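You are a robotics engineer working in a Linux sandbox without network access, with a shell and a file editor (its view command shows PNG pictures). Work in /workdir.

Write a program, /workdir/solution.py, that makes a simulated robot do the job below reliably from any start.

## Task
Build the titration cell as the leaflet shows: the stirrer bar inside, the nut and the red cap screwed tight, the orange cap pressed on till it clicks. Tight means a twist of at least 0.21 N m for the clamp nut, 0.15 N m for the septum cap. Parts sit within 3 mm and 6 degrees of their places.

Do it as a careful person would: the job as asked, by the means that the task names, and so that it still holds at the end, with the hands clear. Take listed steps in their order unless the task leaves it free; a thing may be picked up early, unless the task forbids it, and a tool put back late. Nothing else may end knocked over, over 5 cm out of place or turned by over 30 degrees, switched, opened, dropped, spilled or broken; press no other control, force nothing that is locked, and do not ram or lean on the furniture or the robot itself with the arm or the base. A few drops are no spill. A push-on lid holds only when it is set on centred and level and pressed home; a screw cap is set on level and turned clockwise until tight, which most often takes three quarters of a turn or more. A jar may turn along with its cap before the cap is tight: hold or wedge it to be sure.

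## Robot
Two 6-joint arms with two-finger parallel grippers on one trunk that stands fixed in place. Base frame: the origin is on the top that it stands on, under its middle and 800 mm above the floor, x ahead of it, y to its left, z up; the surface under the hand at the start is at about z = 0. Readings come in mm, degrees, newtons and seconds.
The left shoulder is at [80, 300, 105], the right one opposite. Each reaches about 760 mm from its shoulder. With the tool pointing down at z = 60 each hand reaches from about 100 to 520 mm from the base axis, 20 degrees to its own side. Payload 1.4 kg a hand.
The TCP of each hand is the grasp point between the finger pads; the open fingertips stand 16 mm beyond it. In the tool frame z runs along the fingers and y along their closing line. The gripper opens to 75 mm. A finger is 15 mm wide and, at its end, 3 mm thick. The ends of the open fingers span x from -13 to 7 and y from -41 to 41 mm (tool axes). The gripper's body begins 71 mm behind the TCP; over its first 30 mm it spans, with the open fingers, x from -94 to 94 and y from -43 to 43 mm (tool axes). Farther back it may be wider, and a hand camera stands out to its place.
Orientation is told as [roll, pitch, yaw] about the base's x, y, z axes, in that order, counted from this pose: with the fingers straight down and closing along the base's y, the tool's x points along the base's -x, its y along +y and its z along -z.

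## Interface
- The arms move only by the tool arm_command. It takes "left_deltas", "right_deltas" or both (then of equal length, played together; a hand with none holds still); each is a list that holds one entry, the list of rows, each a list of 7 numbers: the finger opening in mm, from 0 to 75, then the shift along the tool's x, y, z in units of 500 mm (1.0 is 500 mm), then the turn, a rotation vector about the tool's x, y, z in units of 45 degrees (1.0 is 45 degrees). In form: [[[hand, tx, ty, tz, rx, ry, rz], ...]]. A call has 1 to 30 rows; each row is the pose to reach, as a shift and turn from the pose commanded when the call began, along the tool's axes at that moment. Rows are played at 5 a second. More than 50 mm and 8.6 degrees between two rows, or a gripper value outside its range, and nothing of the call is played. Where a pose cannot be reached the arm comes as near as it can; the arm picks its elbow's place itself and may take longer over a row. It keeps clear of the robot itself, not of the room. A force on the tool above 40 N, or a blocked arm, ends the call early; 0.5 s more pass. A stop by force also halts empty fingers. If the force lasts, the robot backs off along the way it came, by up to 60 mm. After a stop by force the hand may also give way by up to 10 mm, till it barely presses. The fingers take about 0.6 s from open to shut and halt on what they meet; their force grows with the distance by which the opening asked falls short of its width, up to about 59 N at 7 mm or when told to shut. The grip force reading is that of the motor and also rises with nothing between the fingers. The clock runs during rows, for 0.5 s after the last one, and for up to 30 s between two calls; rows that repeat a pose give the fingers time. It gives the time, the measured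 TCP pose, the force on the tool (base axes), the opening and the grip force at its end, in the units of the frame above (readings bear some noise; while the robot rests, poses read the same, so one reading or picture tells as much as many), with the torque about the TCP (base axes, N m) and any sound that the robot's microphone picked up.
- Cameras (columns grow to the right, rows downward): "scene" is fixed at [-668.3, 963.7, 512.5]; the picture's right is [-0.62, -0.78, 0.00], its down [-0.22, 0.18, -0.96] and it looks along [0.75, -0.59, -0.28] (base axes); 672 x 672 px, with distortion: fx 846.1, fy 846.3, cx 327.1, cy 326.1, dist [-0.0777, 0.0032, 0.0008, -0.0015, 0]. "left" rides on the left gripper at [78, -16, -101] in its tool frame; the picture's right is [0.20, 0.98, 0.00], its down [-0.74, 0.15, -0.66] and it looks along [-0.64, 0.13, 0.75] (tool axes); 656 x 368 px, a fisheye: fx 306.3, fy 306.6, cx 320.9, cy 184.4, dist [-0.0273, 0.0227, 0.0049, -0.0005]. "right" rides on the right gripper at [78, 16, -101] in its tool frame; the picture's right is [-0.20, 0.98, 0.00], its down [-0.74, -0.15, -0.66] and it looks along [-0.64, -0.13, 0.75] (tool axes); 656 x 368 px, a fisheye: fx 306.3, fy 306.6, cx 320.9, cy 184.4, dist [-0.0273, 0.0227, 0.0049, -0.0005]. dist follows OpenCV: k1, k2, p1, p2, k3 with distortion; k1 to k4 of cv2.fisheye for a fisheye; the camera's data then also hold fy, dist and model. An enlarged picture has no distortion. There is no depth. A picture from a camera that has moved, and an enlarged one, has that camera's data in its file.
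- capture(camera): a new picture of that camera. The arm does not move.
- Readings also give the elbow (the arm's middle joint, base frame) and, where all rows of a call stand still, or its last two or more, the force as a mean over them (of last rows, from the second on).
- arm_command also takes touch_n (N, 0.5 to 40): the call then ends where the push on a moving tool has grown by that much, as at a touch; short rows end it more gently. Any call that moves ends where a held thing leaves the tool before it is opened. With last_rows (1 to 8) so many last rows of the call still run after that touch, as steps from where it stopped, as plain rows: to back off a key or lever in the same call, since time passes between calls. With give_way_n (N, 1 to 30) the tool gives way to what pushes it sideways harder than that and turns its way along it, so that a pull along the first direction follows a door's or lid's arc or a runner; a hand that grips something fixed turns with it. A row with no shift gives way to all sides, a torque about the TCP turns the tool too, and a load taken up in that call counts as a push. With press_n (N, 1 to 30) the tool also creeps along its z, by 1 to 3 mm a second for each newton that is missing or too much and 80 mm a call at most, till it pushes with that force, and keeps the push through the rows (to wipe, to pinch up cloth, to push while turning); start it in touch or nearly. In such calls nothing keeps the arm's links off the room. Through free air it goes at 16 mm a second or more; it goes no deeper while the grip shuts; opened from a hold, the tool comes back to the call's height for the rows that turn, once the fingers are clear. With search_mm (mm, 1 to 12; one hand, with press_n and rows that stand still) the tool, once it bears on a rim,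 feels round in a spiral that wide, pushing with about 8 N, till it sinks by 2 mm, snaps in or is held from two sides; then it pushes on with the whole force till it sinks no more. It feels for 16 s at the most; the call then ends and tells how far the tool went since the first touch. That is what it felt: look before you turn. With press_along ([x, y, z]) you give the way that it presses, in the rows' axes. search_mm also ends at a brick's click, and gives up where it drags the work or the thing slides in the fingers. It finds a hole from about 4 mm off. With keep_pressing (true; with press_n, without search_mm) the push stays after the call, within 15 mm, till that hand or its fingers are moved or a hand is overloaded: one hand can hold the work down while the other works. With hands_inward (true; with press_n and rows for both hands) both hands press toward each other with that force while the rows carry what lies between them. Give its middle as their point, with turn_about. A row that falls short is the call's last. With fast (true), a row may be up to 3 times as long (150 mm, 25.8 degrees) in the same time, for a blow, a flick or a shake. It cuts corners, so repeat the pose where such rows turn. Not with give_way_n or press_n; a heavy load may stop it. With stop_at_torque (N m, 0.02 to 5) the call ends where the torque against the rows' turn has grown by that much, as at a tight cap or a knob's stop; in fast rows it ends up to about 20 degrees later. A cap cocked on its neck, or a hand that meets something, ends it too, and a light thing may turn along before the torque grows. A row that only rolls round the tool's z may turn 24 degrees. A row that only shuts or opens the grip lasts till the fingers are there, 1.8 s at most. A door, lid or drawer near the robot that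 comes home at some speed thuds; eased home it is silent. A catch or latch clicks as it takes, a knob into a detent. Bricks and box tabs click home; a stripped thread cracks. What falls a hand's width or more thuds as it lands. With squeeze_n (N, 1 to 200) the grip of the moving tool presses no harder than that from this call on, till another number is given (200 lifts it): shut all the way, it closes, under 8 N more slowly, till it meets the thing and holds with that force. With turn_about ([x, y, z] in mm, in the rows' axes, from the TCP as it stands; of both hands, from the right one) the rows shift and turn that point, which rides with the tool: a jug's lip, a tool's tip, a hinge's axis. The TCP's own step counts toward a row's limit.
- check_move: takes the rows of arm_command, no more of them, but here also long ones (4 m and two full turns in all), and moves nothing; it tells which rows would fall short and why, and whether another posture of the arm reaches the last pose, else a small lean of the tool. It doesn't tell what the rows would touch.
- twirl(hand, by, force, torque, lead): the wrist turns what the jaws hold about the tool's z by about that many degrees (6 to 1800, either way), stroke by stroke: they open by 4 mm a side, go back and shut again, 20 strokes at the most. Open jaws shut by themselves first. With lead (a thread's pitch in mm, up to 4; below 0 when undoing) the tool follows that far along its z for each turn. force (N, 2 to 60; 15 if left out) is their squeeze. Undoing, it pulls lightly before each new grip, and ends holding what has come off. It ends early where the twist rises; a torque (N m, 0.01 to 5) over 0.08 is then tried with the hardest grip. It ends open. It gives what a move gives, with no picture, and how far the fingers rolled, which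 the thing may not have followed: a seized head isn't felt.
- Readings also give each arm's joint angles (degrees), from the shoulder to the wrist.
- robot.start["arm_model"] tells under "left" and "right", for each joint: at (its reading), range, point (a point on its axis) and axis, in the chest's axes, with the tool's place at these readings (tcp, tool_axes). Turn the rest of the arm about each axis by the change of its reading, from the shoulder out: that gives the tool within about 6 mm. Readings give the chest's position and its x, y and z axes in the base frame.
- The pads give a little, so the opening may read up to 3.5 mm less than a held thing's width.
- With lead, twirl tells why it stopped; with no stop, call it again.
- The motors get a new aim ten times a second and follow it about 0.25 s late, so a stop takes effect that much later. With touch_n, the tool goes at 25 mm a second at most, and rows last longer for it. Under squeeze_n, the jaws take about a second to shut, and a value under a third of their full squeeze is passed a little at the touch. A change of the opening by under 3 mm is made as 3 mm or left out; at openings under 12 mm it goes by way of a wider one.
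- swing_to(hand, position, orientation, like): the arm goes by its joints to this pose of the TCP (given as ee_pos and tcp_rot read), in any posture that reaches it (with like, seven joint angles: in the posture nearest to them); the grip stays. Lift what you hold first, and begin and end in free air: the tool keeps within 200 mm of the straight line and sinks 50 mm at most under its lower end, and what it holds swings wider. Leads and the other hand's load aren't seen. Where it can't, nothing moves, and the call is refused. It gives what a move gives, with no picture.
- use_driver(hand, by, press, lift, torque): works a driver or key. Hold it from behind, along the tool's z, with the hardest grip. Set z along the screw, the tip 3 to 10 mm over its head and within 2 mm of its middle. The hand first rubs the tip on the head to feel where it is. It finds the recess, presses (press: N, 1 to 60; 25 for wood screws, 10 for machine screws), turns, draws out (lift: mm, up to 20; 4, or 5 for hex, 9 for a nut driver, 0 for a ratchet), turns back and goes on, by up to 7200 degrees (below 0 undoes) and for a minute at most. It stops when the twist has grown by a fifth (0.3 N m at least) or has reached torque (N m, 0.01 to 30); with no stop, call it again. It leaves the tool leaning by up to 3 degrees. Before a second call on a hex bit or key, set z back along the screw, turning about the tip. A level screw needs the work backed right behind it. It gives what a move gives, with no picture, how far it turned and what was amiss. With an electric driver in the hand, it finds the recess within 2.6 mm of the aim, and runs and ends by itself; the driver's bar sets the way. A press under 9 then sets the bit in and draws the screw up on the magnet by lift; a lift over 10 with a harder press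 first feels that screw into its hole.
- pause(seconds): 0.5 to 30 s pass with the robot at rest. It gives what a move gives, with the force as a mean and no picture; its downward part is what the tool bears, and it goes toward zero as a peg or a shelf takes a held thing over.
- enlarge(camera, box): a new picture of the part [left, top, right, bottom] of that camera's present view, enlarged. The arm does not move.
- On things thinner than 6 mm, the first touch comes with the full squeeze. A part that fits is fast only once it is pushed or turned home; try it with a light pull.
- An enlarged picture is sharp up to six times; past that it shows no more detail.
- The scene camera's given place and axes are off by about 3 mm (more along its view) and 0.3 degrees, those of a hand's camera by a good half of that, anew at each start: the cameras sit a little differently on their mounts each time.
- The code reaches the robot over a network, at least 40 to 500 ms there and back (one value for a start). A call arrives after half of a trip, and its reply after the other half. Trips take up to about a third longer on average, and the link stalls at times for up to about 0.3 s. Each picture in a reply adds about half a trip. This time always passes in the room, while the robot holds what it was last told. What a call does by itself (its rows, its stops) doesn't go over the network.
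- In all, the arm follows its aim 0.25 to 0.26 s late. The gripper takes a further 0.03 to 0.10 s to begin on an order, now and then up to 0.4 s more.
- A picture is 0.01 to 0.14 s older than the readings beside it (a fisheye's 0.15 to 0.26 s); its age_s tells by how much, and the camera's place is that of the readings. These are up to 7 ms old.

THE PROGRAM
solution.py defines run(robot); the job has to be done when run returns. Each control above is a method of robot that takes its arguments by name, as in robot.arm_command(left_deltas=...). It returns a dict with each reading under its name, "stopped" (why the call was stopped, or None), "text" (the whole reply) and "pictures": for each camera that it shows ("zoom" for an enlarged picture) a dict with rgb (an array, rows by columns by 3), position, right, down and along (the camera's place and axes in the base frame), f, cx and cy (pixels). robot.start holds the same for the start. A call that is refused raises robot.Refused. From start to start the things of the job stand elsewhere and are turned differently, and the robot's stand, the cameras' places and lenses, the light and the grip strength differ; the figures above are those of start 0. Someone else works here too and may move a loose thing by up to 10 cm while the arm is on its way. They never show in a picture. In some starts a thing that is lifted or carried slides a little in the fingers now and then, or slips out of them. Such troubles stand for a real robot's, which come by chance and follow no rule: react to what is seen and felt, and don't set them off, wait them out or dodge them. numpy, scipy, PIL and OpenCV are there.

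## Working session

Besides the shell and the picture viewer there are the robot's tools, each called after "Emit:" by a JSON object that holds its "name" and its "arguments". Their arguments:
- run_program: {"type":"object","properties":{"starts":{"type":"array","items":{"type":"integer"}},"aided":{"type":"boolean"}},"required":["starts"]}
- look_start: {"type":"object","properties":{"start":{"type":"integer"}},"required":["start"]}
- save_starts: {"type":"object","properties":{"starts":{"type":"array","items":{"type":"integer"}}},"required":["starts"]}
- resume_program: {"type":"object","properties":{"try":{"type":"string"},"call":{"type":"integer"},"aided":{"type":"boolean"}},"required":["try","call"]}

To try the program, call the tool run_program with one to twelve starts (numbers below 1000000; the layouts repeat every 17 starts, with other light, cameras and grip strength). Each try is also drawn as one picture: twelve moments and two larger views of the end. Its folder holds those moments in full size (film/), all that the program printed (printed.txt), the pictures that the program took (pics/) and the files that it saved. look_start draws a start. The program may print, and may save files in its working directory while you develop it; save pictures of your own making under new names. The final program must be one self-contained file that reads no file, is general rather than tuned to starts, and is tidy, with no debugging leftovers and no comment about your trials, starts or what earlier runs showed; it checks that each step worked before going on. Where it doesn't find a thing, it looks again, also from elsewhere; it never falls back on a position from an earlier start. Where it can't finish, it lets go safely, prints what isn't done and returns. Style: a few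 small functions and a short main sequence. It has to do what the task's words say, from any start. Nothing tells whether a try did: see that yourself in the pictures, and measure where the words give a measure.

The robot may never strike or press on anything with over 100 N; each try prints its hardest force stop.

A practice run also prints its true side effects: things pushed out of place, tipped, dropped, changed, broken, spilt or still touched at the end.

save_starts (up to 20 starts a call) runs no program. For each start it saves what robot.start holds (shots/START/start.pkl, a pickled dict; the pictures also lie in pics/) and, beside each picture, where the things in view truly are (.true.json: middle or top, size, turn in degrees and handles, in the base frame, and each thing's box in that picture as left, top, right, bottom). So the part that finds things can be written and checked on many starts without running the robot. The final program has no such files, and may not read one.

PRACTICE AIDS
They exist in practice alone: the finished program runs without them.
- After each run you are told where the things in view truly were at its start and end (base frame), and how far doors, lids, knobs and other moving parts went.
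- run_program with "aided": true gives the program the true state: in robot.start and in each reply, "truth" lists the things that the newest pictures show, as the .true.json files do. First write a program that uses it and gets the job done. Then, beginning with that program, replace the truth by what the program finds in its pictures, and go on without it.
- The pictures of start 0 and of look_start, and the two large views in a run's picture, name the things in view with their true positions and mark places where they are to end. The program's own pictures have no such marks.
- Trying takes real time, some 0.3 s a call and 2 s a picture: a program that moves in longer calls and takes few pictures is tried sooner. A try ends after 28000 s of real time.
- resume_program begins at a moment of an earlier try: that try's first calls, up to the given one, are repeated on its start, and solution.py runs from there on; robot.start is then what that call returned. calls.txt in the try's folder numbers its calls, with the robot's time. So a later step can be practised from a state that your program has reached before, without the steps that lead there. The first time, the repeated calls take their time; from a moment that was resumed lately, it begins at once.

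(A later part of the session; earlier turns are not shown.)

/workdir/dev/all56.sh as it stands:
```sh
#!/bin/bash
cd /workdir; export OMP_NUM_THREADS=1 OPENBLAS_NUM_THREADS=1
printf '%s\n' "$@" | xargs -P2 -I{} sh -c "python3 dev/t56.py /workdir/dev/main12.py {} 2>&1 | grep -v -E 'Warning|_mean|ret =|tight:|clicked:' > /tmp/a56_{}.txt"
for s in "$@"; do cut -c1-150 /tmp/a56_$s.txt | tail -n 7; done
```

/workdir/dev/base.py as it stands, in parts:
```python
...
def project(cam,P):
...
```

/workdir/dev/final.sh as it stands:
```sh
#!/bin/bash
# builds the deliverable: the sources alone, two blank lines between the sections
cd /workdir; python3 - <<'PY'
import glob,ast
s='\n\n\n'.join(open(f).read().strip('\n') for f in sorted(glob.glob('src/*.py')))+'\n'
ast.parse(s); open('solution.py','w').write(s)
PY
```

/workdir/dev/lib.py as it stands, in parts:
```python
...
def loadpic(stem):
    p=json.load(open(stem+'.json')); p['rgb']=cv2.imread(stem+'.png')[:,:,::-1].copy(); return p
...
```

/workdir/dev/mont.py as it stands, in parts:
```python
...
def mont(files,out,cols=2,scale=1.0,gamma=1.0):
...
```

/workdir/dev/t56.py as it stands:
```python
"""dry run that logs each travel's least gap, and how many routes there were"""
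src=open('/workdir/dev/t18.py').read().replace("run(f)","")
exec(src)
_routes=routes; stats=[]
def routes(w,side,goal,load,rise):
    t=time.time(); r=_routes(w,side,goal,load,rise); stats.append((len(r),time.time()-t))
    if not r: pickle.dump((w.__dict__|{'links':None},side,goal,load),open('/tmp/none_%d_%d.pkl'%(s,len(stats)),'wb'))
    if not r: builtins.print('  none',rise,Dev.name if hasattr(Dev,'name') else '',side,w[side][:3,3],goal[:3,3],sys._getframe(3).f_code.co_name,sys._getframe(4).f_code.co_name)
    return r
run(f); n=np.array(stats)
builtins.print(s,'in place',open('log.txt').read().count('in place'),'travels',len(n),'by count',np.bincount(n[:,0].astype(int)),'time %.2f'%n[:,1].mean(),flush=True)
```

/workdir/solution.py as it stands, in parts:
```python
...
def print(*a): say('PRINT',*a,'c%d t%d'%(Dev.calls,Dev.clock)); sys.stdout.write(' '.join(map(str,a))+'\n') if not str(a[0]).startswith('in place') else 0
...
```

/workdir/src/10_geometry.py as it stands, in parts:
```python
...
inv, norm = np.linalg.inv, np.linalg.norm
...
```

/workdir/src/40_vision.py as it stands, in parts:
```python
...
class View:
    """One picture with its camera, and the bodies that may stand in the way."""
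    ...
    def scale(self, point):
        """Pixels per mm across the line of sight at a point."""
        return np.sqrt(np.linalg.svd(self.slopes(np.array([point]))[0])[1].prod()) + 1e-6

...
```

```bash
cd /workdir; awk 'length>120{print FILENAME": "FNR}' src/*.py; python3 -m pyflakes --version 2>/dev/null; dev/final.sh; python3 - <<'PY'
import ast,re
s=open('/workdir/solution.py').read(); t=ast.parse(s)
names=[n.name for n in ast.walk(t) if isinstance(n,(ast.FunctionDef,ast.ClassDef))]
for n in t.body:
    if isinstance(n,ast.Assign):
        names+=[x.id for tg in n.targets for x in ast.walk(tg) if isinstance(x,ast.Name)]
print('unused:',[n for n in set(names) if len(re.findall(r'\b%s\b'%n,s))<2])
import builtins
defined=set(dir(builtins))|set(names)|{'itertools','cv2','np','ConvexHull','cKDTree','Rotation'}
for f in ast.walk(t):
    if isinstance(f,ast.FunctionDef):
        pass
loc={x.id for x in ast.walk(t) if isinstance(x,ast.Name) and isinstance(x.ctx,ast.Store)}|{a.arg for a in ast.walk(t) if isinstance(a,ast.arg)}|{h.name for h in ast.walk(t) if isinstance(h,ast.ExceptHandler)}
print('undefined:',{x.id for x in ast.walk(t) if isinstance(x,ast.Name)}-defined-loc)
import symtable
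def walk(tb,glob):
    for sy in tb.get_symbols():
        if sy.is_global() and sy.is_referenced() and sy.get_name() not in glob: print('UNDEF',tb.get_name(),sy.get_name())
    for c in tb.get_children(): walk(c,glob)
top=symtable.symtable(s,'x','exec'); walk(top,{x.get_name() for x in top.get_symbols() if x.is_assigned() or x.is_imported() or x.is_namespace()}|set(dir(builtins)))
print(len(s.splitlines()),'lines; longest functions',sorted([(f.end_lineno-f.lineno,f.name) for f in ast.walk(t) if isinstance(f,ast.FunctionDef)])[-6:])
PY
for r in runs/036_*; do echo $r; grep -E 'PRINT|no route|no plan|^   F' $r/log.txt | grep -v 'in place\|tight\|clicked' | cut -c1-110 | grep -v '^   F' | head -8; done
```

```text
unused: ['__getitem__']
undefined: set()
2000 lines; longest functions [(21, 'routes'), (22, 'plan_move'), (24, 'install'), (24, 'screw'), (24, 'viewpoint'), (25, 'search')]
runs/036_start403
   ? no route right 30 c383
   ? no route right 60 c383
PRINT septum 58; orange cap 180;  c415 t921
PRINT the lid is not where it was c487 t1049
   ? no route left 0 c1395
   ? no route left 0 c1411
runs/036_start409
no plan septum
PRINT A no hand gets at the septum c303 t712
PRINT septum 58 58; clamp nut 90;  c398 t967
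runs/036_start412
PRINT septum 90; red cap 90;  c401 t1094
runs/036_start413
no plan septum
PRINT A no hand gets at the septum c290 t736
PRINT A the red cap slipped out of the fingers c356 t927
PRINT septum 0; red cap 0;  c398 t1057
PRINT the lid is not where it was c457 t1182
runs/036_start415
PRINT septum 90; red cap 90;  c399 t902
runs/036_start422
PRINT septum 90; red cap 90;  c359 t798
```

```bash
cd /workdir && timeout 570 dev/all56.sh 0 2 5 8 11 13
```

```text
0 in place 10 travels 45 by count [ 0  0  0  0 45] time 0.67
2 in place 10 travels 44 by count [ 0  1  3  4 36] time 1.11
5 in place 10 travels 44 by count [ 0  0  1  4 39] time 1.03
8 in place 10 travels 44 by count [ 0  0  0  3 41] time 1.04
  none 0 green electrode right [333.     3.09 142.37] [179.56 -98.23 258.47] bring g
11 in place 10 travels 45 by count [ 1  1  3  7 33] time 1.37
13 in place 10 travels 44 by count [ 0  0  1  2 41] time 1.09
```

```bash
cd /workdir && for r in runs/036_start403 runs/036_start413; do grep -B4 -A14 'PRINT the lid is not' $r/log.txt | cut -c1-150 | grep -E 'lid' | head -8; grep 'refound lid' $r/log.txt | cut -c1-170; done; dev/final.sh; cp solution.py dev/final_v3.py; rm -rf dev/src_v3; cp -r src dev/src_v3; grep -n 'print(' solution.py
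```

```text
  p151 l lid 0.03 [-0.8  0.6  1.7  0.3  0.2 -0.1] chi 3 est-true [51.  69.5 -0.8] 0
  p151 l lid 0.04 [-1.2 -0.1  2.5  0.6 -0.3  0.1] chi 1 est-true [51.  69.5 -0.8] 0
PRINT the lid is not where it was c487 t1049
  i156 lid FOUND [296. 204.  26.] [277.0, 228.0, 24.0]
  p157 l lid 0.81 [-1.6  0.7  0.3 -0.2  0.4  0.2] chi 1 est-true [ 8.7 -5.6 -0.8] 0
inspect lid True c516
refound lid [298.4 231.8   0. ] [0. 0. 1.] {'name': 'cell lid', 'centre': [277.0, 228.0, 24.0], 'size': [98.0, 130.0, 47.0], 'yaw': 127.0, 'tilt': 0, 
== lid c516
refound lid [298.4 231.8   0. ] [0. 0. 1.] {'name': 'cell lid', 'centre': [277.0, 228.0, 24.0], 'size': [98.0, 130.0, 47.0], 'yaw': 127.0, 'tilt': 0, 'foot_top_z': [0.0, 
== lid c448
  p168 l lid 0.11 [-4.7 -1.   1.5 -0.3  0.3 -0.2] chi 10 est-true [-67.4 -54.4  -0.8] 0
  p168 l lid 0.11 [-0.4  1.3  2.1 -0.6  1.   0. ] chi 2 est-true [-67.4 -54.4  -0.8] 0
PRINT the lid is not where it was c457 t1182
  i173 lid FOUND [346. 286.  26.] [329.0, 278.0, 24.0]
  p174 l lid 0.77 [-0.6  2.2 -0.7  0.2  0.5  0. ] chi 2 est-true [-4.4 10.9 -0.8] 0
inspect lid True c483
refound lid [324.  306.3  -0. ] [ 0. -0.  1.] {'name': 'cell lid', 'centre': [329.0, 278.0, 24.0], 'size': [98.0, 130.0, 47.0], 'yaw': -179.0, 'tilt':
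refound lid [324.  306.3  -0. ] [ 0. -0.  1.] {'name': 'cell lid', 'centre': [329.0, 278.0, 24.0], 'size': [98.0, 130.0, 47.0], 'yaw': -179.0, 'tilt': 0, 'foot_top_z': [0
1895:                print(f"tight: {name}, {reached:.2f} N m")
1958:        print("clicked:", name)
1976:            print(mishap)
1994:            print("in place:", todo.pop(0))
1996:        print(f"{trouble}; not done: {', '.join(todo)}")
2000:        print(f"{trouble}; the hands may not be clear")
```

Emit:
{"name": "run_program", "arguments": {"starts": [430,431,432,433,434,435,436,437,438,439,440,441]}}

```text
start 430: the program ran to its end; ended at 2649 s after 1233 calls; force stops 0; side effects: none; picture: runs/037_start430/film.png
truly, at the start (base frame, mm): titration stand middle [316.0, -57.0, 67.0], turned -81.0 degrees; cell lid middle [263.0, 214.0, 24.0], turned 179.0 degrees; stirrer bar middle [110.0, -176.0, 15.0], turned 9.0 degrees; septum middle [160.0, -476.0, 8.0], turned -97.0 degrees; yellow stopper middle [129.0, -137.0, 16.0], turned 117.0 degrees; blue indicator electrode middle [396.0, -326.0, 65.0], turned -86.0 degrees; green generator electrode middle [214.0, -213.0, 49.0], turned -78.0 degrees; drying tube middle [426.0, -371.0, 69.0], turned -57.0 degrees; clamp nut middle [63.0, -120.0, 9.0], turned 79.0 degrees; septum cap middle [260.0, 59.0, 11.0], turned 35.0 degrees; drying tube cap middle [152.0, 205.0, 8.0], turned -19.0 degrees; electrode holder middle [394.0, -325.0, 25.0], turned -57.0 degrees; stopper holder middle [210.0, -340.0, 11.0], turned -90.0 degrees; leaflet middle [532.0, 97.0, 133.0], turned -90.0 degrees
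truly, at the end (base frame, mm): titration stand middle [316.0, -57.0, 67.0], turned -81.0 degrees; cell lid middle [322.0, -57.0, 129.0], turned -81.0 degrees; stirrer bar middle [297.0, -63.0, 50.0], turned -56.0 degrees; yellow stopper middle [330.0, -78.0, 140.0], turned 139.0 degrees; blue indicator electrode middle [323.0, -34.0, 121.0], turned -44.0 degrees; green generator electrode middle [307.0, -59.0, 121.0], turned -46.0 degrees; drying tube middle [307.0, -59.0, 189.0], turned -3.0 degrees; clamp nut middle [371.0, -48.0, 135.0], turned 65.0 degrees; septum cap middle [276.0, -64.0, 155.0], turned 22.0 degrees; drying tube cap middle [307.0, -59.0, 219.0], turned 34.0 degrees; stopper holder middle [210.0, -340.0, 11.0], turned -90.0 degrees; electrode holder middle [394.0, -325.0, 25.0], turned -57.0 degrees
in place: stirrer bar
in place: lid
tight: clamp nut, 0.39 N m
in place: clamp nut
in place: septum
tight: red cap, 0.38 N m
in place: red cap
in place: yellow stopper
in place: blue electrode
in place: green electrode
in place: drying tube
clicked: orange cap
in place: orange cap

start 431: the program ran to its end; ended at 2741 s after 1334 calls; force stops 0; side effects: none; picture: runs/037_start431/film.png
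truly, at the start (base frame, mm): titration stand middle [353.0, -87.0, 67.0], turned -166.0 degrees; cell lid middle [339.0, 112.0, 24.0], turned -162.0 degrees; stirrer bar middle [187.0, -424.0, 15.0], turned -121.0 degrees; septum middle [170.0, -372.0, 8.0], turned 27.0 degrees; yellow stopper middle [290.0, -260.0, 16.0], turned 104.0 degrees; blue indicator electrode middle [478.0, -353.0, 65.0], turned -96.0 degrees; green generator electrode middle [311.0, -493.0, 49.0], turned 23.0 degrees; drying tube middle [472.0, -409.0, 69.0], turned -96.0 degrees; clamp nut middle [192.0, -93.0, 9.0], turned -179.0 degrees; septum cap middle [437.0, 162.0, 11.0], turned -22.0 degrees; drying tube cap middle [195.0, 69.0, 8.0], turned -97.0 degrees; leaflet middle [581.0, 155.0, 133.0], turned -89.0 degrees; stopper holder middle [260.0, -390.0, 11.0], turned -90.0 degrees; electrode holder middle [478.0, -353.0, 25.0], turned -96.0 degrees
truly, at the end (base frame, mm): titration stand middle [353.0, -88.0, 67.0], turned -166.0 degrees; cell lid middle [354.0, -94.0, 129.0], turned -165.0 degrees; stirrer bar middle [343.0, -85.0, 50.0], turned -54.0 degrees; septum middle [343.0, -49.0, 154.0], turned 173.0 degrees; yellow stopper middle [334.0, -103.0, 140.0], turned 148.0 degrees; blue indicator electrode middle [376.0, -92.0, 121.0], turned -51.0 degrees; green generator electrode middle [350.0, -79.0, 121.0], turned 159.0 degrees; drying tube middle [351.0, -79.0, 189.0], turned -42.0 degrees; clamp nut middle [367.0, -142.0, 135.0], turned 153.0 degrees; septum cap middle [342.0, -48.0, 155.0], turned -96.0 degrees; drying tube cap middle [351.0, -79.0, 219.0], turned -112.0 degrees; stopper holder middle [260.0, -390.0, 11.0], turned -90.0 degrees; electrode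 holder middle [478.0, -353.0, 25.0], turned -96.0 degrees
in place: stirrer bar
the lid slipped out of the fingers
in place: lid
tight: clamp nut, 0.39 N m
in place: clamp nut
in place: septum
the red cap is not where it was
tight: red cap, 0.41 N m
in place: red cap
in place: yellow stopper
in place: blue electrode
in place: green electrode
in place: drying tube
clicked: orange cap
in place: orange cap

start 432: the program ran to its end; ended at 2473 s after 1274 calls; force stops 0; side effects: none; picture: runs/037_start432/film.png
truly, at the start (base frame, mm): titration stand middle [346.0, 80.0, 67.0], turned -86.0 degrees; cell lid middle [356.0, 272.0, 24.0], turned -92.0 degrees; stirrer bar middle [228.0, 56.0, 15.0], turned 67.0 degrees; septum middle [309.0, -330.0, 8.0], turned -23.0 degrees; blue indicator electrode middle [489.0, -64.0, 65.0], turned -89.0 degrees; green generator electrode middle [232.0, -37.0, 49.0], turned -76.0 degrees; drying tube middle [490.0, -120.0, 69.0], turned -89.0 degrees; clamp nut middle [242.0, 242.0, 9.0], turned -34.0 degrees; septum cap middle [419.0, 368.0, 11.0], turned 90.0 degrees; drying tube cap middle [323.0, 434.0, 8.0], turned 144.0 degrees; leaflet middle [572.0, 343.0, 133.0], turned -90.0 degrees; stopper holder middle [260.0, -190.0, 11.0], turned -90.0 degrees; electrode holder middle [489.0, -64.0, 25.0], turned -89.0 degrees
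truly, at the end (base frame, mm): titration stand middle [346.0, 79.0, 67.0], turned -86.0 degrees; cell lid middle [352.0, 80.0, 129.0], turned -85.0 degrees; stirrer bar middle [328.0, 85.0, 50.0], turned -126.0 degrees; yellow stopper middle [358.0, 58.0, 140.0], turned 57.0 degrees; blue indicator electrode middle [354.0, 102.0, 121.0], turned -66.0 degrees; green generator electrode middle [336.0, 78.0, 121.0], turned -122.0 degrees; drying tube middle [336.0, 78.0, 189.0], turned -55.0 degrees; clamp nut middle [402.0, 84.0, 135.0], turned -117.0 degrees; septum cap middle [305.0, 76.0, 155.0], turned 28.0 degrees; drying tube cap middle [336.0, 78.0, 219.0], turned 88.0 degrees; stopper holder middle [260.0, -190.0, 11.0], turned -90.0 degrees; leaflet middle [572.0, 343.0, 133.0], turned -90.0 degrees
in place: stirrer bar
in place: lid
tight: clamp nut, 0.40 N m
in place: clamp nut
in place: septum
tight: red cap, 0.35 N m
in place: red cap
in place: yellow stopper
in place: blue electrode
in place: green electrode
in place: drying tube
clicked: orange cap
in place: orange cap

start 433: the program ran to its end; ended at 2910 s after 1364 calls; force stops 0; side effects: none; picture: runs/037_start433/film.png
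truly, at the start (base frame, mm): titration stand middle [366.0, -28.0, 67.0], turned 168.0 degrees; cell lid middle [197.0, 175.0, 24.0], turned 87.0 degrees; stirrer bar middle [434.0, -293.0, 15.0], turned -32.0 degrees; septum middle [182.0, -355.0, 8.0], turned -148.0 degrees; blue indicator electrode middle [345.0, -240.0, 65.0], turned -96.0 degrees; green generator electrode middle [141.0, -197.0, 49.0], turned 101.0 degrees; drying tube middle [339.0, -295.0, 69.0], turned -96.0 degrees; clamp nut middle [392.0, 331.0, 9.0], turned -4.0 degrees; septum cap middle [321.0, 367.0, 11.0], turned 38.0 degrees; drying tube cap middle [217.0, -40.0, 8.0], turned -100.0 degrees; electrode holder middle [345.0, -240.0, 25.0], turned -96.0 degrees; leaflet middle [570.0, 264.0, 133.0], turned -92.0 degrees; stopper holder middle [260.0, -290.0, 11.0], turned -90.0 degrees
truly, at the end (base frame, mm): titration stand middle [361.0, -29.0, 67.0], turned 165.0 degrees; cell lid middle [360.0, -35.0, 129.0], turned 165.0 degrees; stirrer bar middle [354.0, -11.0, 50.0], turned 139.0 degrees; septum middle [372.0, 10.0, 154.0], turned -136.0 degrees; yellow stopper middle [338.0, -33.0, 140.0], turned 139.0 degrees; blue indicator electrode middle [380.0, -45.0, 121.0], turned -69.0 degrees; green generator electrode middle [364.0, -20.0, 121.0], turned 86.0 degrees; drying tube middle [364.0, -20.0, 189.0], turned -53.0 degrees; clamp nut middle [347.0, -83.0, 135.0], turned -81.0 degrees; septum cap middle [372.0, 10.0, 155.0], turned -21.0 degrees; drying tube cap middle [364.0, -20.0, 219.0], turned -107.0 degrees; stopper holder middle [260.0, -290.0, 11.0], turned -90.0 degrees; electrode holder middle [345.0, -240.0, 25.0], turned -96.0 degrees; leaflet middle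 [570.0, 264.0, 133.0], turned -92.0 degrees
in place: stirrer bar
the lid slipped out of the fingers
in place: lid
tight: clamp nut, 0.42 N m
in place: clamp nut
in place: septum
tight: red cap, 0.34 N m
in place: red cap
in place: yellow stopper
in place: blue electrode
in place: green electrode
in place: drying tube
clicked: orange cap
in place: orange cap

start 434: the program ran to its end; ended at 3292 s after 1809 calls; force stops 0; side effects: none; picture: runs/037_start434/film.png
truly, at the start (base frame, mm): titration stand middle [340.0, -150.0, 67.0], turned -90.0 degrees; cell lid middle [113.0, -129.0, 24.0], turned -155.0 degrees; stirrer bar middle [343.0, -246.0, 15.0], turned 35.0 degrees; septum middle [297.0, -313.0, 8.0], turned -13.0 degrees; yellow stopper middle [377.0, -460.0, 16.0], turned 8.0 degrees; blue indicator electrode middle [474.0, -285.0, 65.0], turned -99.0 degrees; green generator electrode middle [467.0, -153.0, 49.0], turned -96.0 degrees; drying tube middle [465.0, -341.0, 69.0], turned -99.0 degrees; clamp nut middle [568.0, -96.0, 9.0], turned -27.0 degrees; septum cap middle [329.0, 254.0, 11.0], turned -113.0 degrees; drying tube cap middle [197.0, -341.0, 8.0], turned -161.0 degrees; electrode holder middle [473.0, -285.0, 25.0], turned -99.0 degrees; stopper holder middle [260.0, -390.0, 11.0], turned -90.0 degrees; leaflet middle [582.0, 167.0, 133.0], turned -89.0 degrees
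truly, at the end (base frame, mm): titration stand middle [340.0, -150.0, 67.0], turned -90.0 degrees; cell lid middle [346.0, -150.0, 129.0], turned -90.0 degrees; stirrer bar middle [330.0, -148.0, 50.0], turned 119.0 degrees; yellow stopper middle [350.0, -172.0, 140.0], turned 10.0 degrees; blue indicator electrode middle [351.0, -128.0, 121.0], turned -88.0 degrees; green generator electrode middle [331.0, -150.0, 121.0], turned -155.0 degrees; drying tube middle [331.0, -150.0, 189.0], turned -69.0 degrees; clamp nut middle [396.0, -150.0, 135.0], turned -40.0 degrees; septum cap middle [299.0, -150.0, 155.0], turned 177.0 degrees; drying tube cap middle [331.0, -150.0, 219.0], turned -61.0 degrees; stopper holder middle [260.0, -390.0, 11.0], turned -90.0 degrees; electrode holder middle [473.0, -285.0, 25.0], turned -99.0 degrees
in place: stirrer bar
in place: lid
tight: clamp nut, 0.41 N m
in place: clamp nut
in place: septum
tight: red cap, 0.36 N m
in place: red cap
in place: yellow stopper
in place: blue electrode
in place: green electrode
in place: drying tube
clicked: orange cap
in place: orange cap

start 435: the program ran to its end; ended at 3100 s after 1335 calls; force stops 0; side effects: none; picture: runs/037_start435/film.png
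truly, at the start (base frame, mm): titration stand middle [373.0, -35.0, 67.0], turned -29.0 degrees; cell lid middle [241.0, 205.0, 24.0], turned -33.0 degrees; stirrer bar middle [102.0, 103.0, 15.0], turned -40.0 degrees; septum middle [149.0, -310.0, 8.0], turned -60.0 degrees; yellow stopper middle [193.0, -70.0, 16.0], turned 118.0 degrees; blue indicator electrode middle [318.0, -258.0, 65.0], turned -104.0 degrees; green generator electrode middle [142.0, 71.0, 49.0], turned 34.0 degrees; drying tube middle [304.0, -312.0, 69.0], turned -104.0 degrees; clamp nut middle [232.0, 34.0, 9.0], turned 162.0 degrees; septum cap middle [276.0, 374.0, 11.0], turned 14.0 degrees; drying tube cap middle [234.0, 90.0, 8.0], turned -132.0 degrees; electrode holder middle [318.0, -258.0, 25.0], turned -104.0 degrees; leaflet middle [533.0, 329.0, 133.0], turned -90.0 degrees; stopper holder middle [210.0, -240.0, 11.0], turned -90.0 degrees
truly, at the end (base frame, mm): titration stand middle [373.0, -35.0, 67.0], turned -29.0 degrees; cell lid middle [376.0, -30.0, 129.0], turned -29.0 degrees; stirrer bar middle [358.0, -49.0, 50.0], turned -50.0 degrees; yellow stopper middle [398.0, -37.0, 140.0], turned 91.0 degrees; blue indicator electrode middle [359.0, -16.0, 121.0], turned -72.0 degrees; green generator electrode middle [369.0, -44.0, 121.0], turned 18.0 degrees; drying tube middle [369.0, -45.0, 189.0], turned -61.0 degrees; clamp nut middle [400.0, 13.0, 135.0], turned -172.0 degrees; septum cap middle [353.0, -71.0, 155.0], turned -78.0 degrees; drying tube cap middle [369.0, -45.0, 219.0], turned -174.0 degrees; electrode holder middle [318.0, -258.0, 25.0], turned -104.0 degrees; stopper holder middle [210.0, -240.0, 11.0], turned -90.0 degrees; leaflet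 middle [533.0, 329.0, 133.0], turned -90.0 degrees
in place: stirrer bar
in place: lid
tight: clamp nut, 0.42 N m
in place: clamp nut
in place: septum
tight: red cap, 0.37 N m
in place: red cap
in place: yellow stopper
in place: blue electrode
in place: green electrode
in place: drying tube
the orange cap is not where it was
clicked: orange cap
in place: orange cap

start 436: the program ran to its end; ended at 2714 s after 1206 calls; force stops 0; side effects: none; picture: runs/037_start436/film.png
truly, at the start (base frame, mm): titration stand middle [194.0, -93.0, 67.0], turned -78.0 degrees; cell lid middle [135.0, 100.0, 24.0], turned 6.0 degrees; stirrer bar middle [357.0, -451.0, 15.0], turned 150.0 degrees; septum middle [299.0, -494.0, 8.0], turned 65.0 degrees; yellow stopper middle [352.0, -90.0, 16.0], turned 129.0 degrees; blue indicator electrode middle [406.0, -329.0, 65.0], turned -84.0 degrees; green generator electrode middle [333.0, 9.0, 49.0], turned -91.0 degrees; drying tube middle [412.0, -384.0, 69.0], turned -84.0 degrees; clamp nut middle [284.0, 76.0, 9.0], turned -75.0 degrees; septum cap middle [398.0, -144.0, 11.0], turned -2.0 degrees; drying tube cap middle [345.0, -171.0, 8.0], turned 96.0 degrees; leaflet middle [508.0, 224.0, 133.0], turned -88.0 degrees; stopper holder middle [210.0, -340.0, 11.0], turned -90.0 degrees; electrode holder middle [406.0, -329.0, 25.0], turned -84.0 degrees
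truly, at the end (base frame, mm): titration stand middle [194.0, -93.0, 67.0], turned -78.0 degrees; cell lid middle [201.0, -92.0, 129.0], turned -77.0 degrees; stirrer bar middle [178.0, -101.0, 50.0], turned -30.0 degrees; septum middle [155.0, -102.0, 154.0], turned -173.0 degrees; yellow stopper middle [210.0, -112.0, 140.0], turned 132.0 degrees; blue indicator electrode middle [200.0, -69.0, 121.0], turned -16.0 degrees; green generator electrode middle [185.0, -95.0, 121.0], turned -150.0 degrees; drying tube middle [185.0, -95.0, 189.0], turned -12.0 degrees; clamp nut middle [249.0, -82.0, 135.0], turned -93.0 degrees; septum cap middle [155.0, -102.0, 155.0], turned -3.0 degrees; drying tube cap middle [185.0, -95.0, 219.0], turned 110.0 degrees; stopper holder middle [210.0, -340.0, 11.0], turned -90.0 degrees; electrode holder middle [406.0, -328.0, 25.0], turned -84.0 degrees; leaflet middle [508.0, 224.0, 133.0], turned -88.0 degrees
in place: stirrer bar
in place: lid
tight: clamp nut, 0.36 N m
in place: clamp nut
in place: septum
tight: red cap, 0.36 N m
in place: red cap
in place: yellow stopper
in place: blue electrode
in place: green electrode
in place: drying tube
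clicked: orange cap
in place: orange cap

start 437: the program ran to its end; ended at 2520 s after 1148 calls; force stops 0; side effects: none; picture: runs/037_start437/film.png
truly, at the start (base frame, mm): titration stand middle [286.0, 29.0, 67.0], turned -44.0 degrees; cell lid middle [318.0, 304.0, 24.0], turned 124.0 degrees; stirrer bar middle [461.0, -25.0, 15.0], turned -77.0 degrees; septum middle [320.0, -211.0, 8.0], turned 17.0 degrees; yellow stopper middle [511.0, -164.0, 16.0], turned 140.0 degrees; blue indicator electrode middle [372.0, -182.0, 65.0], turned -87.0 degrees; green generator electrode middle [457.0, -276.0, 49.0], turned 105.0 degrees; drying tube middle [375.0, -238.0, 69.0], turned -87.0 degrees; clamp nut middle [435.0, 300.0, 9.0], turned 108.0 degrees; septum cap middle [131.0, 81.0, 11.0], turned 111.0 degrees; drying tube cap middle [448.0, -87.0, 8.0], turned 14.0 degrees; electrode holder middle [372.0, -182.0, 25.0], turned -87.0 degrees; leaflet middle [579.0, 350.0, 133.0], turned -90.0 degrees; stopper holder middle [260.0, -190.0, 11.0], turned -90.0 degrees
truly, at the end (base frame, mm): titration stand middle [286.0, 29.0, 67.0], turned -44.0 degrees; cell lid middle [291.0, 34.0, 129.0], turned -44.0 degrees; stirrer bar middle [289.0, 17.0, 50.0], turned 68.0 degrees; yellow stopper middle [309.0, 21.0, 140.0], turned -174.0 degrees; blue indicator electrode middle [278.0, 52.0, 121.0], turned -50.0 degrees; green generator electrode middle [280.0, 22.0, 121.0], turned 160.0 degrees; drying tube middle [280.0, 22.0, 189.0], turned -42.0 degrees; clamp nut middle [325.0, 69.0, 135.0], turned 59.0 degrees; septum cap middle [258.0, 0.0, 155.0], turned 127.0 degrees; drying tube cap middle [280.0, 22.0,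 219.0], turned -31.0 degrees; stopper holder middle [260.0, -190.0, 11.0], turned -90.0 degrees; electrode holder middle [372.0, -182.0, 25.0], turned -87.0 degrees; leaflet middle [579.0, 350.0, 133.0], turned -90.0 degrees
in place: stirrer bar
in place: lid
tight: clamp nut, 0.39 N m
in place: clamp nut
in place: septum
tight: red cap, 0.41 N m
in place: red cap
in place: yellow stopper
in place: blue electrode
in place: green electrode
in place: drying tube
clicked: orange cap
in place: orange cap

start 438: the program ran to its end; ended at 2687 s after 1159 calls; force stops 0; side effects: none; picture: runs/037_start438/film.png
truly, at the start (base frame, mm): titration stand middle [327.0, -81.0, 67.0], turned -19.0 degrees; cell lid middle [152.0, 135.0, 24.0], turned 50.0 degrees; stirrer bar middle [296.0, -345.0, 15.0], turned -105.0 degrees; septum middle [299.0, -290.0, 8.0], turned 36.0 degrees; yellow stopper middle [517.0, -480.0, 16.0], turned 116.0 degrees; blue indicator electrode middle [468.0, -358.0, 65.0], turned -67.0 degrees; green generator electrode middle [123.0, -171.0, 49.0], turned -58.0 degrees; drying tube middle [490.0, -409.0, 69.0], turned -67.0 degrees; clamp nut middle [392.0, 67.0, 9.0], turned 37.0 degrees; septum cap middle [289.0, 51.0, 11.0], turned -93.0 degrees; drying tube cap middle [355.0, -285.0, 8.0], turned -78.0 degrees; stopper holder middle [260.0, -390.0, 11.0], turned -90.0 degrees; leaflet middle [569.0, 121.0, 133.0], turned -90.0 degrees; electrode holder middle [468.0, -358.0, 25.0], turned -67.0 degrees
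truly, at the end (base frame, mm): titration stand middle [327.0, -81.0, 67.0], turned -19.0 degrees; cell lid middle [329.0, -75.0, 129.0], turned -19.0 degrees; stirrer bar middle [320.0, -94.0, 50.0], turned -49.0 degrees; septum middle [314.0, -120.0, 154.0], turned 65.0 degrees; yellow stopper middle [351.0, -78.0, 140.0], turned 146.0 degrees; blue indicator electrode middle [310.0, -64.0, 121.0], turned -15.0 degrees; green generator electrode middle [325.0, -90.0, 121.0], turned -19.0 degrees; drying tube middle [325.0, -90.0, 189.0], turned -5.0 degrees; clamp nut middle [345.0, -28.0, 135.0], turned 53.0 degrees; septum cap middle [314.0, -120.0, 155.0], turned -113.0 degrees; drying tube cap middle [325.0, -90.0, 219.0], turned -67.0 degrees; stopper holder middle [260.0, -390.0, 11.0], turned -90.0 degrees; electrode holder middle [468.0, -358.0, 25.0], turned -67.0 degrees
in place: stirrer bar
in place: lid
tight: clamp nut, 0.41 N m
in place: clamp nut
in place: septum
tight: red cap, 0.36 N m
in place: red cap
in place: yellow stopper
in place: blue electrode
in place: green electrode
in place: drying tube
clicked: orange cap
in place: orange cap

start 439: the program ran to its end; ended at 2490 s after 1259 calls; force stops 0; side effects: none; picture: runs/037_start439/film.png
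truly, at the start (base frame, mm): titration stand middle [437.0, 98.0, 67.0], turned 87.0 degrees; cell lid middle [220.0, 379.0, 24.0], turned 22.0 degrees; stirrer bar middle [307.0, -114.0, 15.0], turned 164.0 degrees; septum middle [460.0, -73.0, 8.0], turned 22.0 degrees; yellow stopper middle [378.0, -190.0, 16.0], turned 9.0 degrees; blue indicator electrode middle [386.0, -74.0, 65.0], turned -102.0 degrees; green generator electrode middle [326.0, -207.0, 49.0], turned -21.0 degrees; drying tube middle [374.0, -129.0, 69.0], turned -102.0 degrees; clamp nut middle [367.0, 435.0, 9.0], turned 111.0 degrees; septum cap middle [370.0, 232.0, 11.0], turned -39.0 degrees; drying tube cap middle [285.0, 94.0, 8.0], turned -75.0 degrees; leaflet middle [542.0, 485.0, 133.0], turned -95.0 degrees; electrode holder middle [386.0, -74.0, 25.0], turned -102.0 degrees; stopper holder middle [260.0, -90.0, 11.0], turned -90.0 degrees
truly, at the end (base frame, mm): titration stand middle [437.0, 98.0, 67.0], turned 87.0 degrees; cell lid middle [431.0, 98.0, 129.0], turned 87.0 degrees; stirrer bar middle [449.0, 97.0, 50.0], turned -106.0 degrees; yellow stopper middle [428.0, 120.0, 140.0], turned 147.0 degrees; blue indicator electrode middle [426.0, 76.0, 121.0], turned -84.0 degrees; green generator electrode middle [447.0, 97.0, 121.0], turned 66.0 degrees; drying tube middle [448.0, 97.0, 189.0], turned -75.0 degrees; clamp nut middle [381.0, 100.0, 135.0], turned 84.0 degrees; septum cap middle [478.0, 95.0, 155.0], turned -52.0 degrees; drying tube cap middle [448.0, 97.0, 219.0], turned -66.0 degrees; leaflet middle [542.0, 485.0, 133.0], turned -95.0 degrees
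in place: stirrer bar
in place: lid
tight: clamp nut, 0.42 N m
in place: clamp nut
in place: septum
tight: red cap, 0.34 N m
in place: red cap
in place: yellow stopper
in place: blue electrode
in place: green electrode
in place: drying tube
clicked: orange cap
in place: orange cap

start 440: the program ran to its end; ended at 3003 s after 1372 calls; force stops 0; side effects: none; picture: runs/037_start440/film.png
truly, at the start (base frame, mm): titration stand middle [233.0, -198.0, 67.0], turned -84.0 degrees; cell lid middle [197.0, -12.0, 24.0], turned -51.0 degrees; stirrer bar middle [319.0, -327.0, 15.0], turned -105.0 degrees; septum middle [469.0, -361.0, 8.0], turned -158.0 degrees; yellow stopper middle [200.0, -496.0, 16.0], turned 152.0 degrees; blue indicator electrode middle [436.0, -254.0, 65.0], turned -107.0 degrees; green generator electrode middle [440.0, -115.0, 49.0], turned -29.0 degrees; drying tube middle [419.0, -307.0, 69.0], turned -107.0 degrees; clamp nut middle [253.0, 121.0, 9.0], turned 35.0 degrees; septum cap middle [379.0, 189.0, 11.0], turned -142.0 degrees; electrode holder middle [436.0, -254.0, 25.0], turned -107.0 degrees; leaflet middle [516.0, 176.0, 133.0], turned -88.0 degrees; stopper holder middle [260.0, -390.0, 11.0], turned -90.0 degrees
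truly, at the end (base frame, mm): titration stand middle [233.0, -198.0, 67.0], turned -84.0 degrees; cell lid middle [239.0, -198.0, 129.0], turned -84.0 degrees; stirrer bar middle [218.0, -198.0, 50.0], turned -93.0 degrees; septum middle [192.0, -203.0, 154.0], turned -162.0 degrees; yellow stopper middle [246.0, -220.0, 140.0], turned -154.0 degrees; blue indicator electrode middle [241.0, -176.0, 121.0], turned -91.0 degrees; green generator electrode middle [223.0, -199.0, 121.0], turned -74.0 degrees; drying tube middle [224.0, -199.0, 189.0], turned -81.0 degrees; clamp nut middle [289.0, -193.0, 135.0], turned -17.0 degrees; septum cap middle [193.0, -203.0, 155.0], turned 172.0 degrees; drying tube cap middle [224.0, -199.0, 219.0], turned 135.0 degrees; stopper holder middle [260.0, -390.0, 11.0], turned -90.0 degrees; electrode holder middle [436.0, -254.0, 25.0], turned -107.0 degrees
the stirrer bar slipped out of the fingers
in place: stirrer bar
in place: lid
tight: clamp nut, 0.40 N m
in place: clamp nut
in place: septum
tight: red cap, 0.35 N m
in place: red cap
in place: yellow stopper
in place: blue electrode
the green electrode slipped out of the fingers
in place: green electrode
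in place: drying tube
clicked: orange cap
in place: orange cap

start 441: the program ran to its end; ended at 2403 s after 1148 calls; force stops 0; side effects: none; picture: runs/037_start441/film.png
truly, at the start (base frame, mm): titration stand middle [291.0, 29.0, 67.0], turned -83.0 degrees; cell lid middle [138.0, 447.0, 24.0], turned 47.0 degrees; stirrer bar middle [412.0, -124.0, 15.0], turned -92.0 degrees; septum middle [442.0, -31.0, 8.0], turned -141.0 degrees; yellow stopper middle [414.0, -362.0, 16.0], turned 128.0 degrees; blue indicator electrode middle [468.0, -190.0, 65.0], turned -101.0 degrees; green generator electrode middle [121.0, -184.0, 49.0], turned -155.0 degrees; drying tube middle [457.0, -245.0, 69.0], turned -101.0 degrees; clamp nut middle [318.0, 158.0, 9.0], turned -3.0 degrees; septum cap middle [340.0, 387.0, 11.0], turned -144.0 degrees; drying tube cap middle [285.0, 345.0, 8.0], turned -146.0 degrees; electrode holder middle [468.0, -190.0, 25.0], turned -101.0 degrees; leaflet middle [583.0, 323.0, 133.0], turned -90.0 degrees; stopper holder middle [260.0, -190.0, 11.0], turned -90.0 degrees
truly, at the end (base frame, mm): titration stand middle [292.0, 29.0, 67.0], turned -83.0 degrees; cell lid middle [297.0, 29.0, 129.0], turned -83.0 degrees; stirrer bar middle [275.0, 19.0, 50.0], turned -33.0 degrees; septum middle [251.0, 23.0, 154.0], turned -131.0 degrees; yellow stopper middle [304.0, 8.0, 140.0], turned -133.0 degrees; blue indicator electrode middle [298.0, 51.0, 121.0], turned -64.0 degrees; green generator electrode middle [281.0, 27.0, 121.0], turned -157.0 degrees; drying tube middle [281.0, 26.0, 189.0], turned -52.0 degrees; clamp nut middle [347.0, 36.0, 135.0], turned -17.0 degrees; septum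 cap middle [251.0, 23.0, 156.0], turned 152.0 degrees; drying tube cap middle [281.0, 26.0, 219.0], turned 153.0 degrees; stopper holder middle [260.0, -190.0, 11.0], turned -90.0 degrees; leaflet middle [583.0, 323.0, 133.0], turned -90.0 degrees
in place: stirrer bar
in place: lid
tight: clamp nut, 0.40 N m
in place: clamp nut
in place: septum
tight: red cap, 0.35 N m
in place: red cap
in place: yellow stopper
in place: blue electrode
in place: green electrode
in place: drying tube
clicked: orange cap
in place: orange cap
```

```bash
cd /workdir; cmp solution.py dev/final_v3.py && cmp solution.py runs/037_start441/solution.py && echo "solution.py is the tried file"; ls runs/037_start431 runs/037_start431/film | head -40; cat runs/037_start431/printed.txt | tail -30 | cut -c1-200; cat dev/timeline.py dev/filmcrop.py dev/mont.py
```

```text
solution.py is the tried file
runs/037_start431:
calls.txt
film
film.png
pics
printed.txt
solution.py

runs/037_start431/film:
00_0s.png
01_55s.png
02_152s.png
03_248s.png
04_386s.png
05_610s.png
06_938s.png
07_1158s.png
08_1432s.png
09_1770s.png
10_2419s.png
11_2741s.png
in place: stirrer bar
the lid slipped out of the fingers
in place: lid
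tight: clamp nut, 0.39 N m
in place: clamp nut
in place: septum
the red cap is not where it was
tight: red cap, 0.41 N m
in place: red cap
in place: yellow stopper
in place: blue electrode
in place: green electrode
in place: drying tube
clicked: orange cap
in place: orange cap
"""timeline.py run t0 t1 [out.png] : calls and pictures of an unaided try between two times"""
import glob,json,os,sys,cv2,numpy as np
r,t0,t1=sys.argv[1],float(sys.argv[2]),float(sys.argv[3])
pics=[f for f in sorted(glob.glob(r+'/pics/*.json'),key=lambda f:int(os.path.basename(f).split('_')[0])) if not os.path.basename(f).startswith('000')]
out='';tiles=[]
for l in open(r+'/calls.txt'):
    c,t,_,n=l.split()[:4]; t=float(t); f=pics.pop(0) if n in('capture','enlarge') else None
    if t0<t<t1:
        if f:
            j=json.load(open(f)); out+='\n%s %.0fs %s %s |'%(c,t,os.path.basename(f)[:-5],[round(x) for x in j['position']])
            im=cv2.imread(f[:-4]+'png'); k=min(260/im.shape[1],200/im.shape[0]); im=cv2.resize(im,None,fx=k,fy=k,interpolation=cv2.INTER_AREA)
            tile=np.zeros((200,260,3),np.uint8); tile[:im.shape[0],:im.shape[1]]=im; cv2.putText(tile,'%s %.0fs'%(c,t),(4,16),0,.55,(0,255,255),2); tiles.append(tile)
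        elif n!='check_move': out+=' %s:%.0f'%(c,t)
        else: out+=' c'
print(out)
if len(sys.argv)>4:
    tiles+=[tiles[0]*0]*(-len(tiles)%5); cv2.imwrite(sys.argv[4],np.vstack([np.hstack(tiles[i:i+5]) for i in range(0,len(tiles),5)]))
"""filmcrop.py out run:x:y ... : the film frames cropped round a place on the bench, a row pair per run"""
exec(open('/workdir/dev/lib.py').read())
import os
rows=[]
for a in sys.argv[2:]:
    run,x,y=a.split(':'); p=np.array([float(x),float(y),70.])
    v=View(loadpic(run+'/pics/000_scene')); c=v.project(p); h=170*v.scale(p); tiles=[]
    for f in sorted(glob.glob(run+'/film/*.png')):
        im=cv2.imread(f); k=im.shape[0]/v.size[1]; pad=(im.shape[1]-v.size[0]*k)/2
        t=cv2.resize(cv2.getRectSubPix(im,(int(2*h*k),int(1.5*h*k)),(float(c[0]*k+pad),float(c[1]*k))),(220,165),interpolation=cv2.INTER_CUBIC)
        cv2.putText(t,run[-3:]+' '+os.path.basename(f)[3:-4],(4,14),0,.5,(0,255,255),1); tiles.append(t)
    rows+=[np.hstack(tiles[:6]),np.hstack(tiles[6:])]
cv2.imwrite(sys.argv[1],np.vstack(rows))
import sys, cv2, numpy as np
def mont(files,out,cols=2,scale=1.0,gamma=1.0):
    ims=[cv2.imread(f) if isinstance(f,str) else f for f in files]
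    h=max(i.shape[0] for i in ims); w=max(i.shape[1] for i in ims)
    ims=[cv2.copyMakeBorder(i,0,h-i.shape[0],0,w-i.shape[1],cv2.BORDER_CONSTANT) for i in ims]
    while len(ims)%cols: ims.append(np.zeros_like(ims[0]))
    m=np.vstack([np.hstack(ims[i:i+cols]) for i in range(0,len(ims),cols)])
    if scale!=1: m=cv2.resize(m,None,fx=scale,fy=scale,interpolation=cv2.INTER_AREA if scale<1 else cv2.INTER_CUBIC)
    if gamma!=1: m=(255*(m/255.)**gamma).astype(np.uint8)
    cv2.imwrite(out,m)
if __name__=='__main__':
    mont(sys.argv[5:],sys.argv[1],int(sys.argv[2]),float(sys.argv[3]),float(sys.argv[4]))
```

```bash
cd /workdir && cat > /tmp/chk.py <<'PY'
import numpy as np
# stand(x,y,yaw), lid(x,y,yaw), bar, stopper, blue, green, tube, nut, red, orange : end truth as reported
D={430:[(316,-57,-81),(322,-57,-81),(297,-63),(330,-78),(323,-34),(307,-59),(307,-59),(371,-48),(276,-64),(307,-59)],
431:[(353,-88,-166),(354,-94,-165),(343,-85),(334,-103),(376,-92),(350,-79),(351,-79),(367,-142),(342,-48),(351,-79)],
432:[(346,79,-86),(352,80,-85),(328,85),(358,58),(354,102),(336,78),(336,78),(402,84),(305,76),(336,78)],
433:[(361,-29,165),(360,-35,165),(354,-11),(338,-33),(380,-45),(364,-20),(364,-20),(347,-83),(372,10),(364,-20)],
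434:[(340,-150,-90),(346,-150,-90),(330,-148),(350,-172),(351,-128),(331,-150),(331,-150),(396,-150),(299,-150),(331,-150)],
435:[(373,-35,-29),(376,-30,-29),(358,-49),(398,-37),(359,-16),(369,-44),(369,-45),(400,13),(353,-71),(369,-45)],
436:[(194,-93,-78),(201,-92,-77),(178,-101),(210,-112),(200,-69),(185,-95),(185,-95),(249,-82),(155,-102),(185,-95)],
437:[(286,29,-44),(291,34,-44),(289,17),(309,21),(278,52),(280,22),(280,22),(325,69),(258,0),(280,22)],
438:[(327,-81,-19),(329,-75,-19),(320,-94),(351,-78),(310,-64),(325,-90),(325,-90),(345,-28),(314,-120),(325,-90)],
439:[(437,98,87),(431,98,87),(449,97),(428,120),(426,76),(447,97),(448,97),(381,100),(478,95),(448,97)],
440:[(233,-198,-84),(239,-198,-84),(218,-198),(246,-220),(241,-176),(223,-199),(224,-199),(289,-193),(193,-203),(224,-199)],
441:[(292,29,-83),(297,29,-83),(275,19),(304,8),(298,51),(281,27),(281,26),(347,36),(251,23),(281,26)]}
seats=[(0,16),None,(22,20),(-22,20),(0,0),(0,0),(0,66),(0,-31),(0,0)]
for s,d in D.items():
    a=np.radians(d[0][2]); R=np.array([[np.cos(a),-np.sin(a)],[np.sin(a),np.cos(a)]]); o=np.array(d[0][:2])-R@[0,9.7]
    loc=[R.T@(np.array(p[:2])-o) for p in d[1:]]
    print(s,'worst off its place %.1f mm'%max(np.linalg.norm(l-t) for l,t in zip(loc,seats) if t),'lid turn',d[1][2]-d[0][2],'bar from vessel axis %.0f (inner radius 38.7)'%np.linalg.norm(loc[1]))
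PY
python3 /tmp/chk.py
```

```text
430 worst off its place 1.0 mm lid turn 0 bar from vessel axis 10 (inner radius 38.7)
431 worst off its place 1.3 mm lid turn 1 bar from vessel axis 10 (inner radius 38.7)
432 worst off its place 1.1 mm lid turn 1 bar from vessel axis 11 (inner radius 38.7)
433 worst off its place 1.0 mm lid turn 0 bar from vessel axis 13 (inner radius 38.7)
434 worst off its place 0.7 mm lid turn 0 bar from vessel axis 2 (inner radius 38.7)
435 worst off its place 1.7 mm lid turn 0 bar from vessel axis 12 (inner radius 38.7)
436 worst off its place 1.4 mm lid turn 1 bar from vessel axis 9 (inner radius 38.7)
437 worst off its place 0.8 mm lid turn 0 bar from vessel axis 11 (inner radius 38.7)
438 worst off its place 1.2 mm lid turn 0 bar from vessel axis 5 (inner radius 38.7)
439 worst off its place 1.4 mm lid turn 0 bar from vessel axis 2 (inner radius 38.7)
440 worst off its place 1.3 mm lid turn 0 bar from vessel axis 5 (inner radius 38.7)
441 worst off its place 2.3 mm lid turn 0 bar from vessel axis 11 (inner radius 38.7)
```

```bash
cd /workdir && cat > dev/ends.py <<'PY'
"""ends.py : last film frame cropped round the cell, and the program's own last picture, for each try"""
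exec(open('/workdir/dev/lib.py').read())
import os
S={430:(316,-57),431:(353,-88),432:(346,79),433:(361,-29),434:(340,-150),435:(373,-35),436:(194,-93),437:(286,29),438:(327,-81),439:(437,98),440:(233,-198),441:(292,29)}
tiles=[]
for s,(x,y) in S.items():
    run=f'runs/037_start{s}'; p=np.array([x,y,130.]); v=View(loadpic(run+'/pics/000_scene')); c=v.project(p); h=135*v.scale(p)
    im=cv2.imread(sorted(glob.glob(run+'/film/*.png'))[-1]); k=im.shape[0]/v.size[1]; pad=(im.shape[1]-v.size[0]*k)/2
    a=cv2.resize(cv2.getRectSubPix(im,(int(2*h*k),int(2*h*k)),(float(c[0]*k+pad),float(c[1]*k))),(280,280),interpolation=cv2.INTER_CUBIC)
    f=sorted(glob.glob(run+'/pics/*.png'),key=lambda f:int(os.path.basename(f).split('_')[0]))[-1]
    b=cv2.resize(cv2.imread(f),(280,280),interpolation=cv2.INTER_AREA); cv2.putText(a,str(s),(4,18),0,.6,(0,255,255),2); tiles+=[a,b]
mont(tiles,'/tmp/ends.png',6,1,.8)
PY
python3 dev/ends.py
```

```text
(no output)
```

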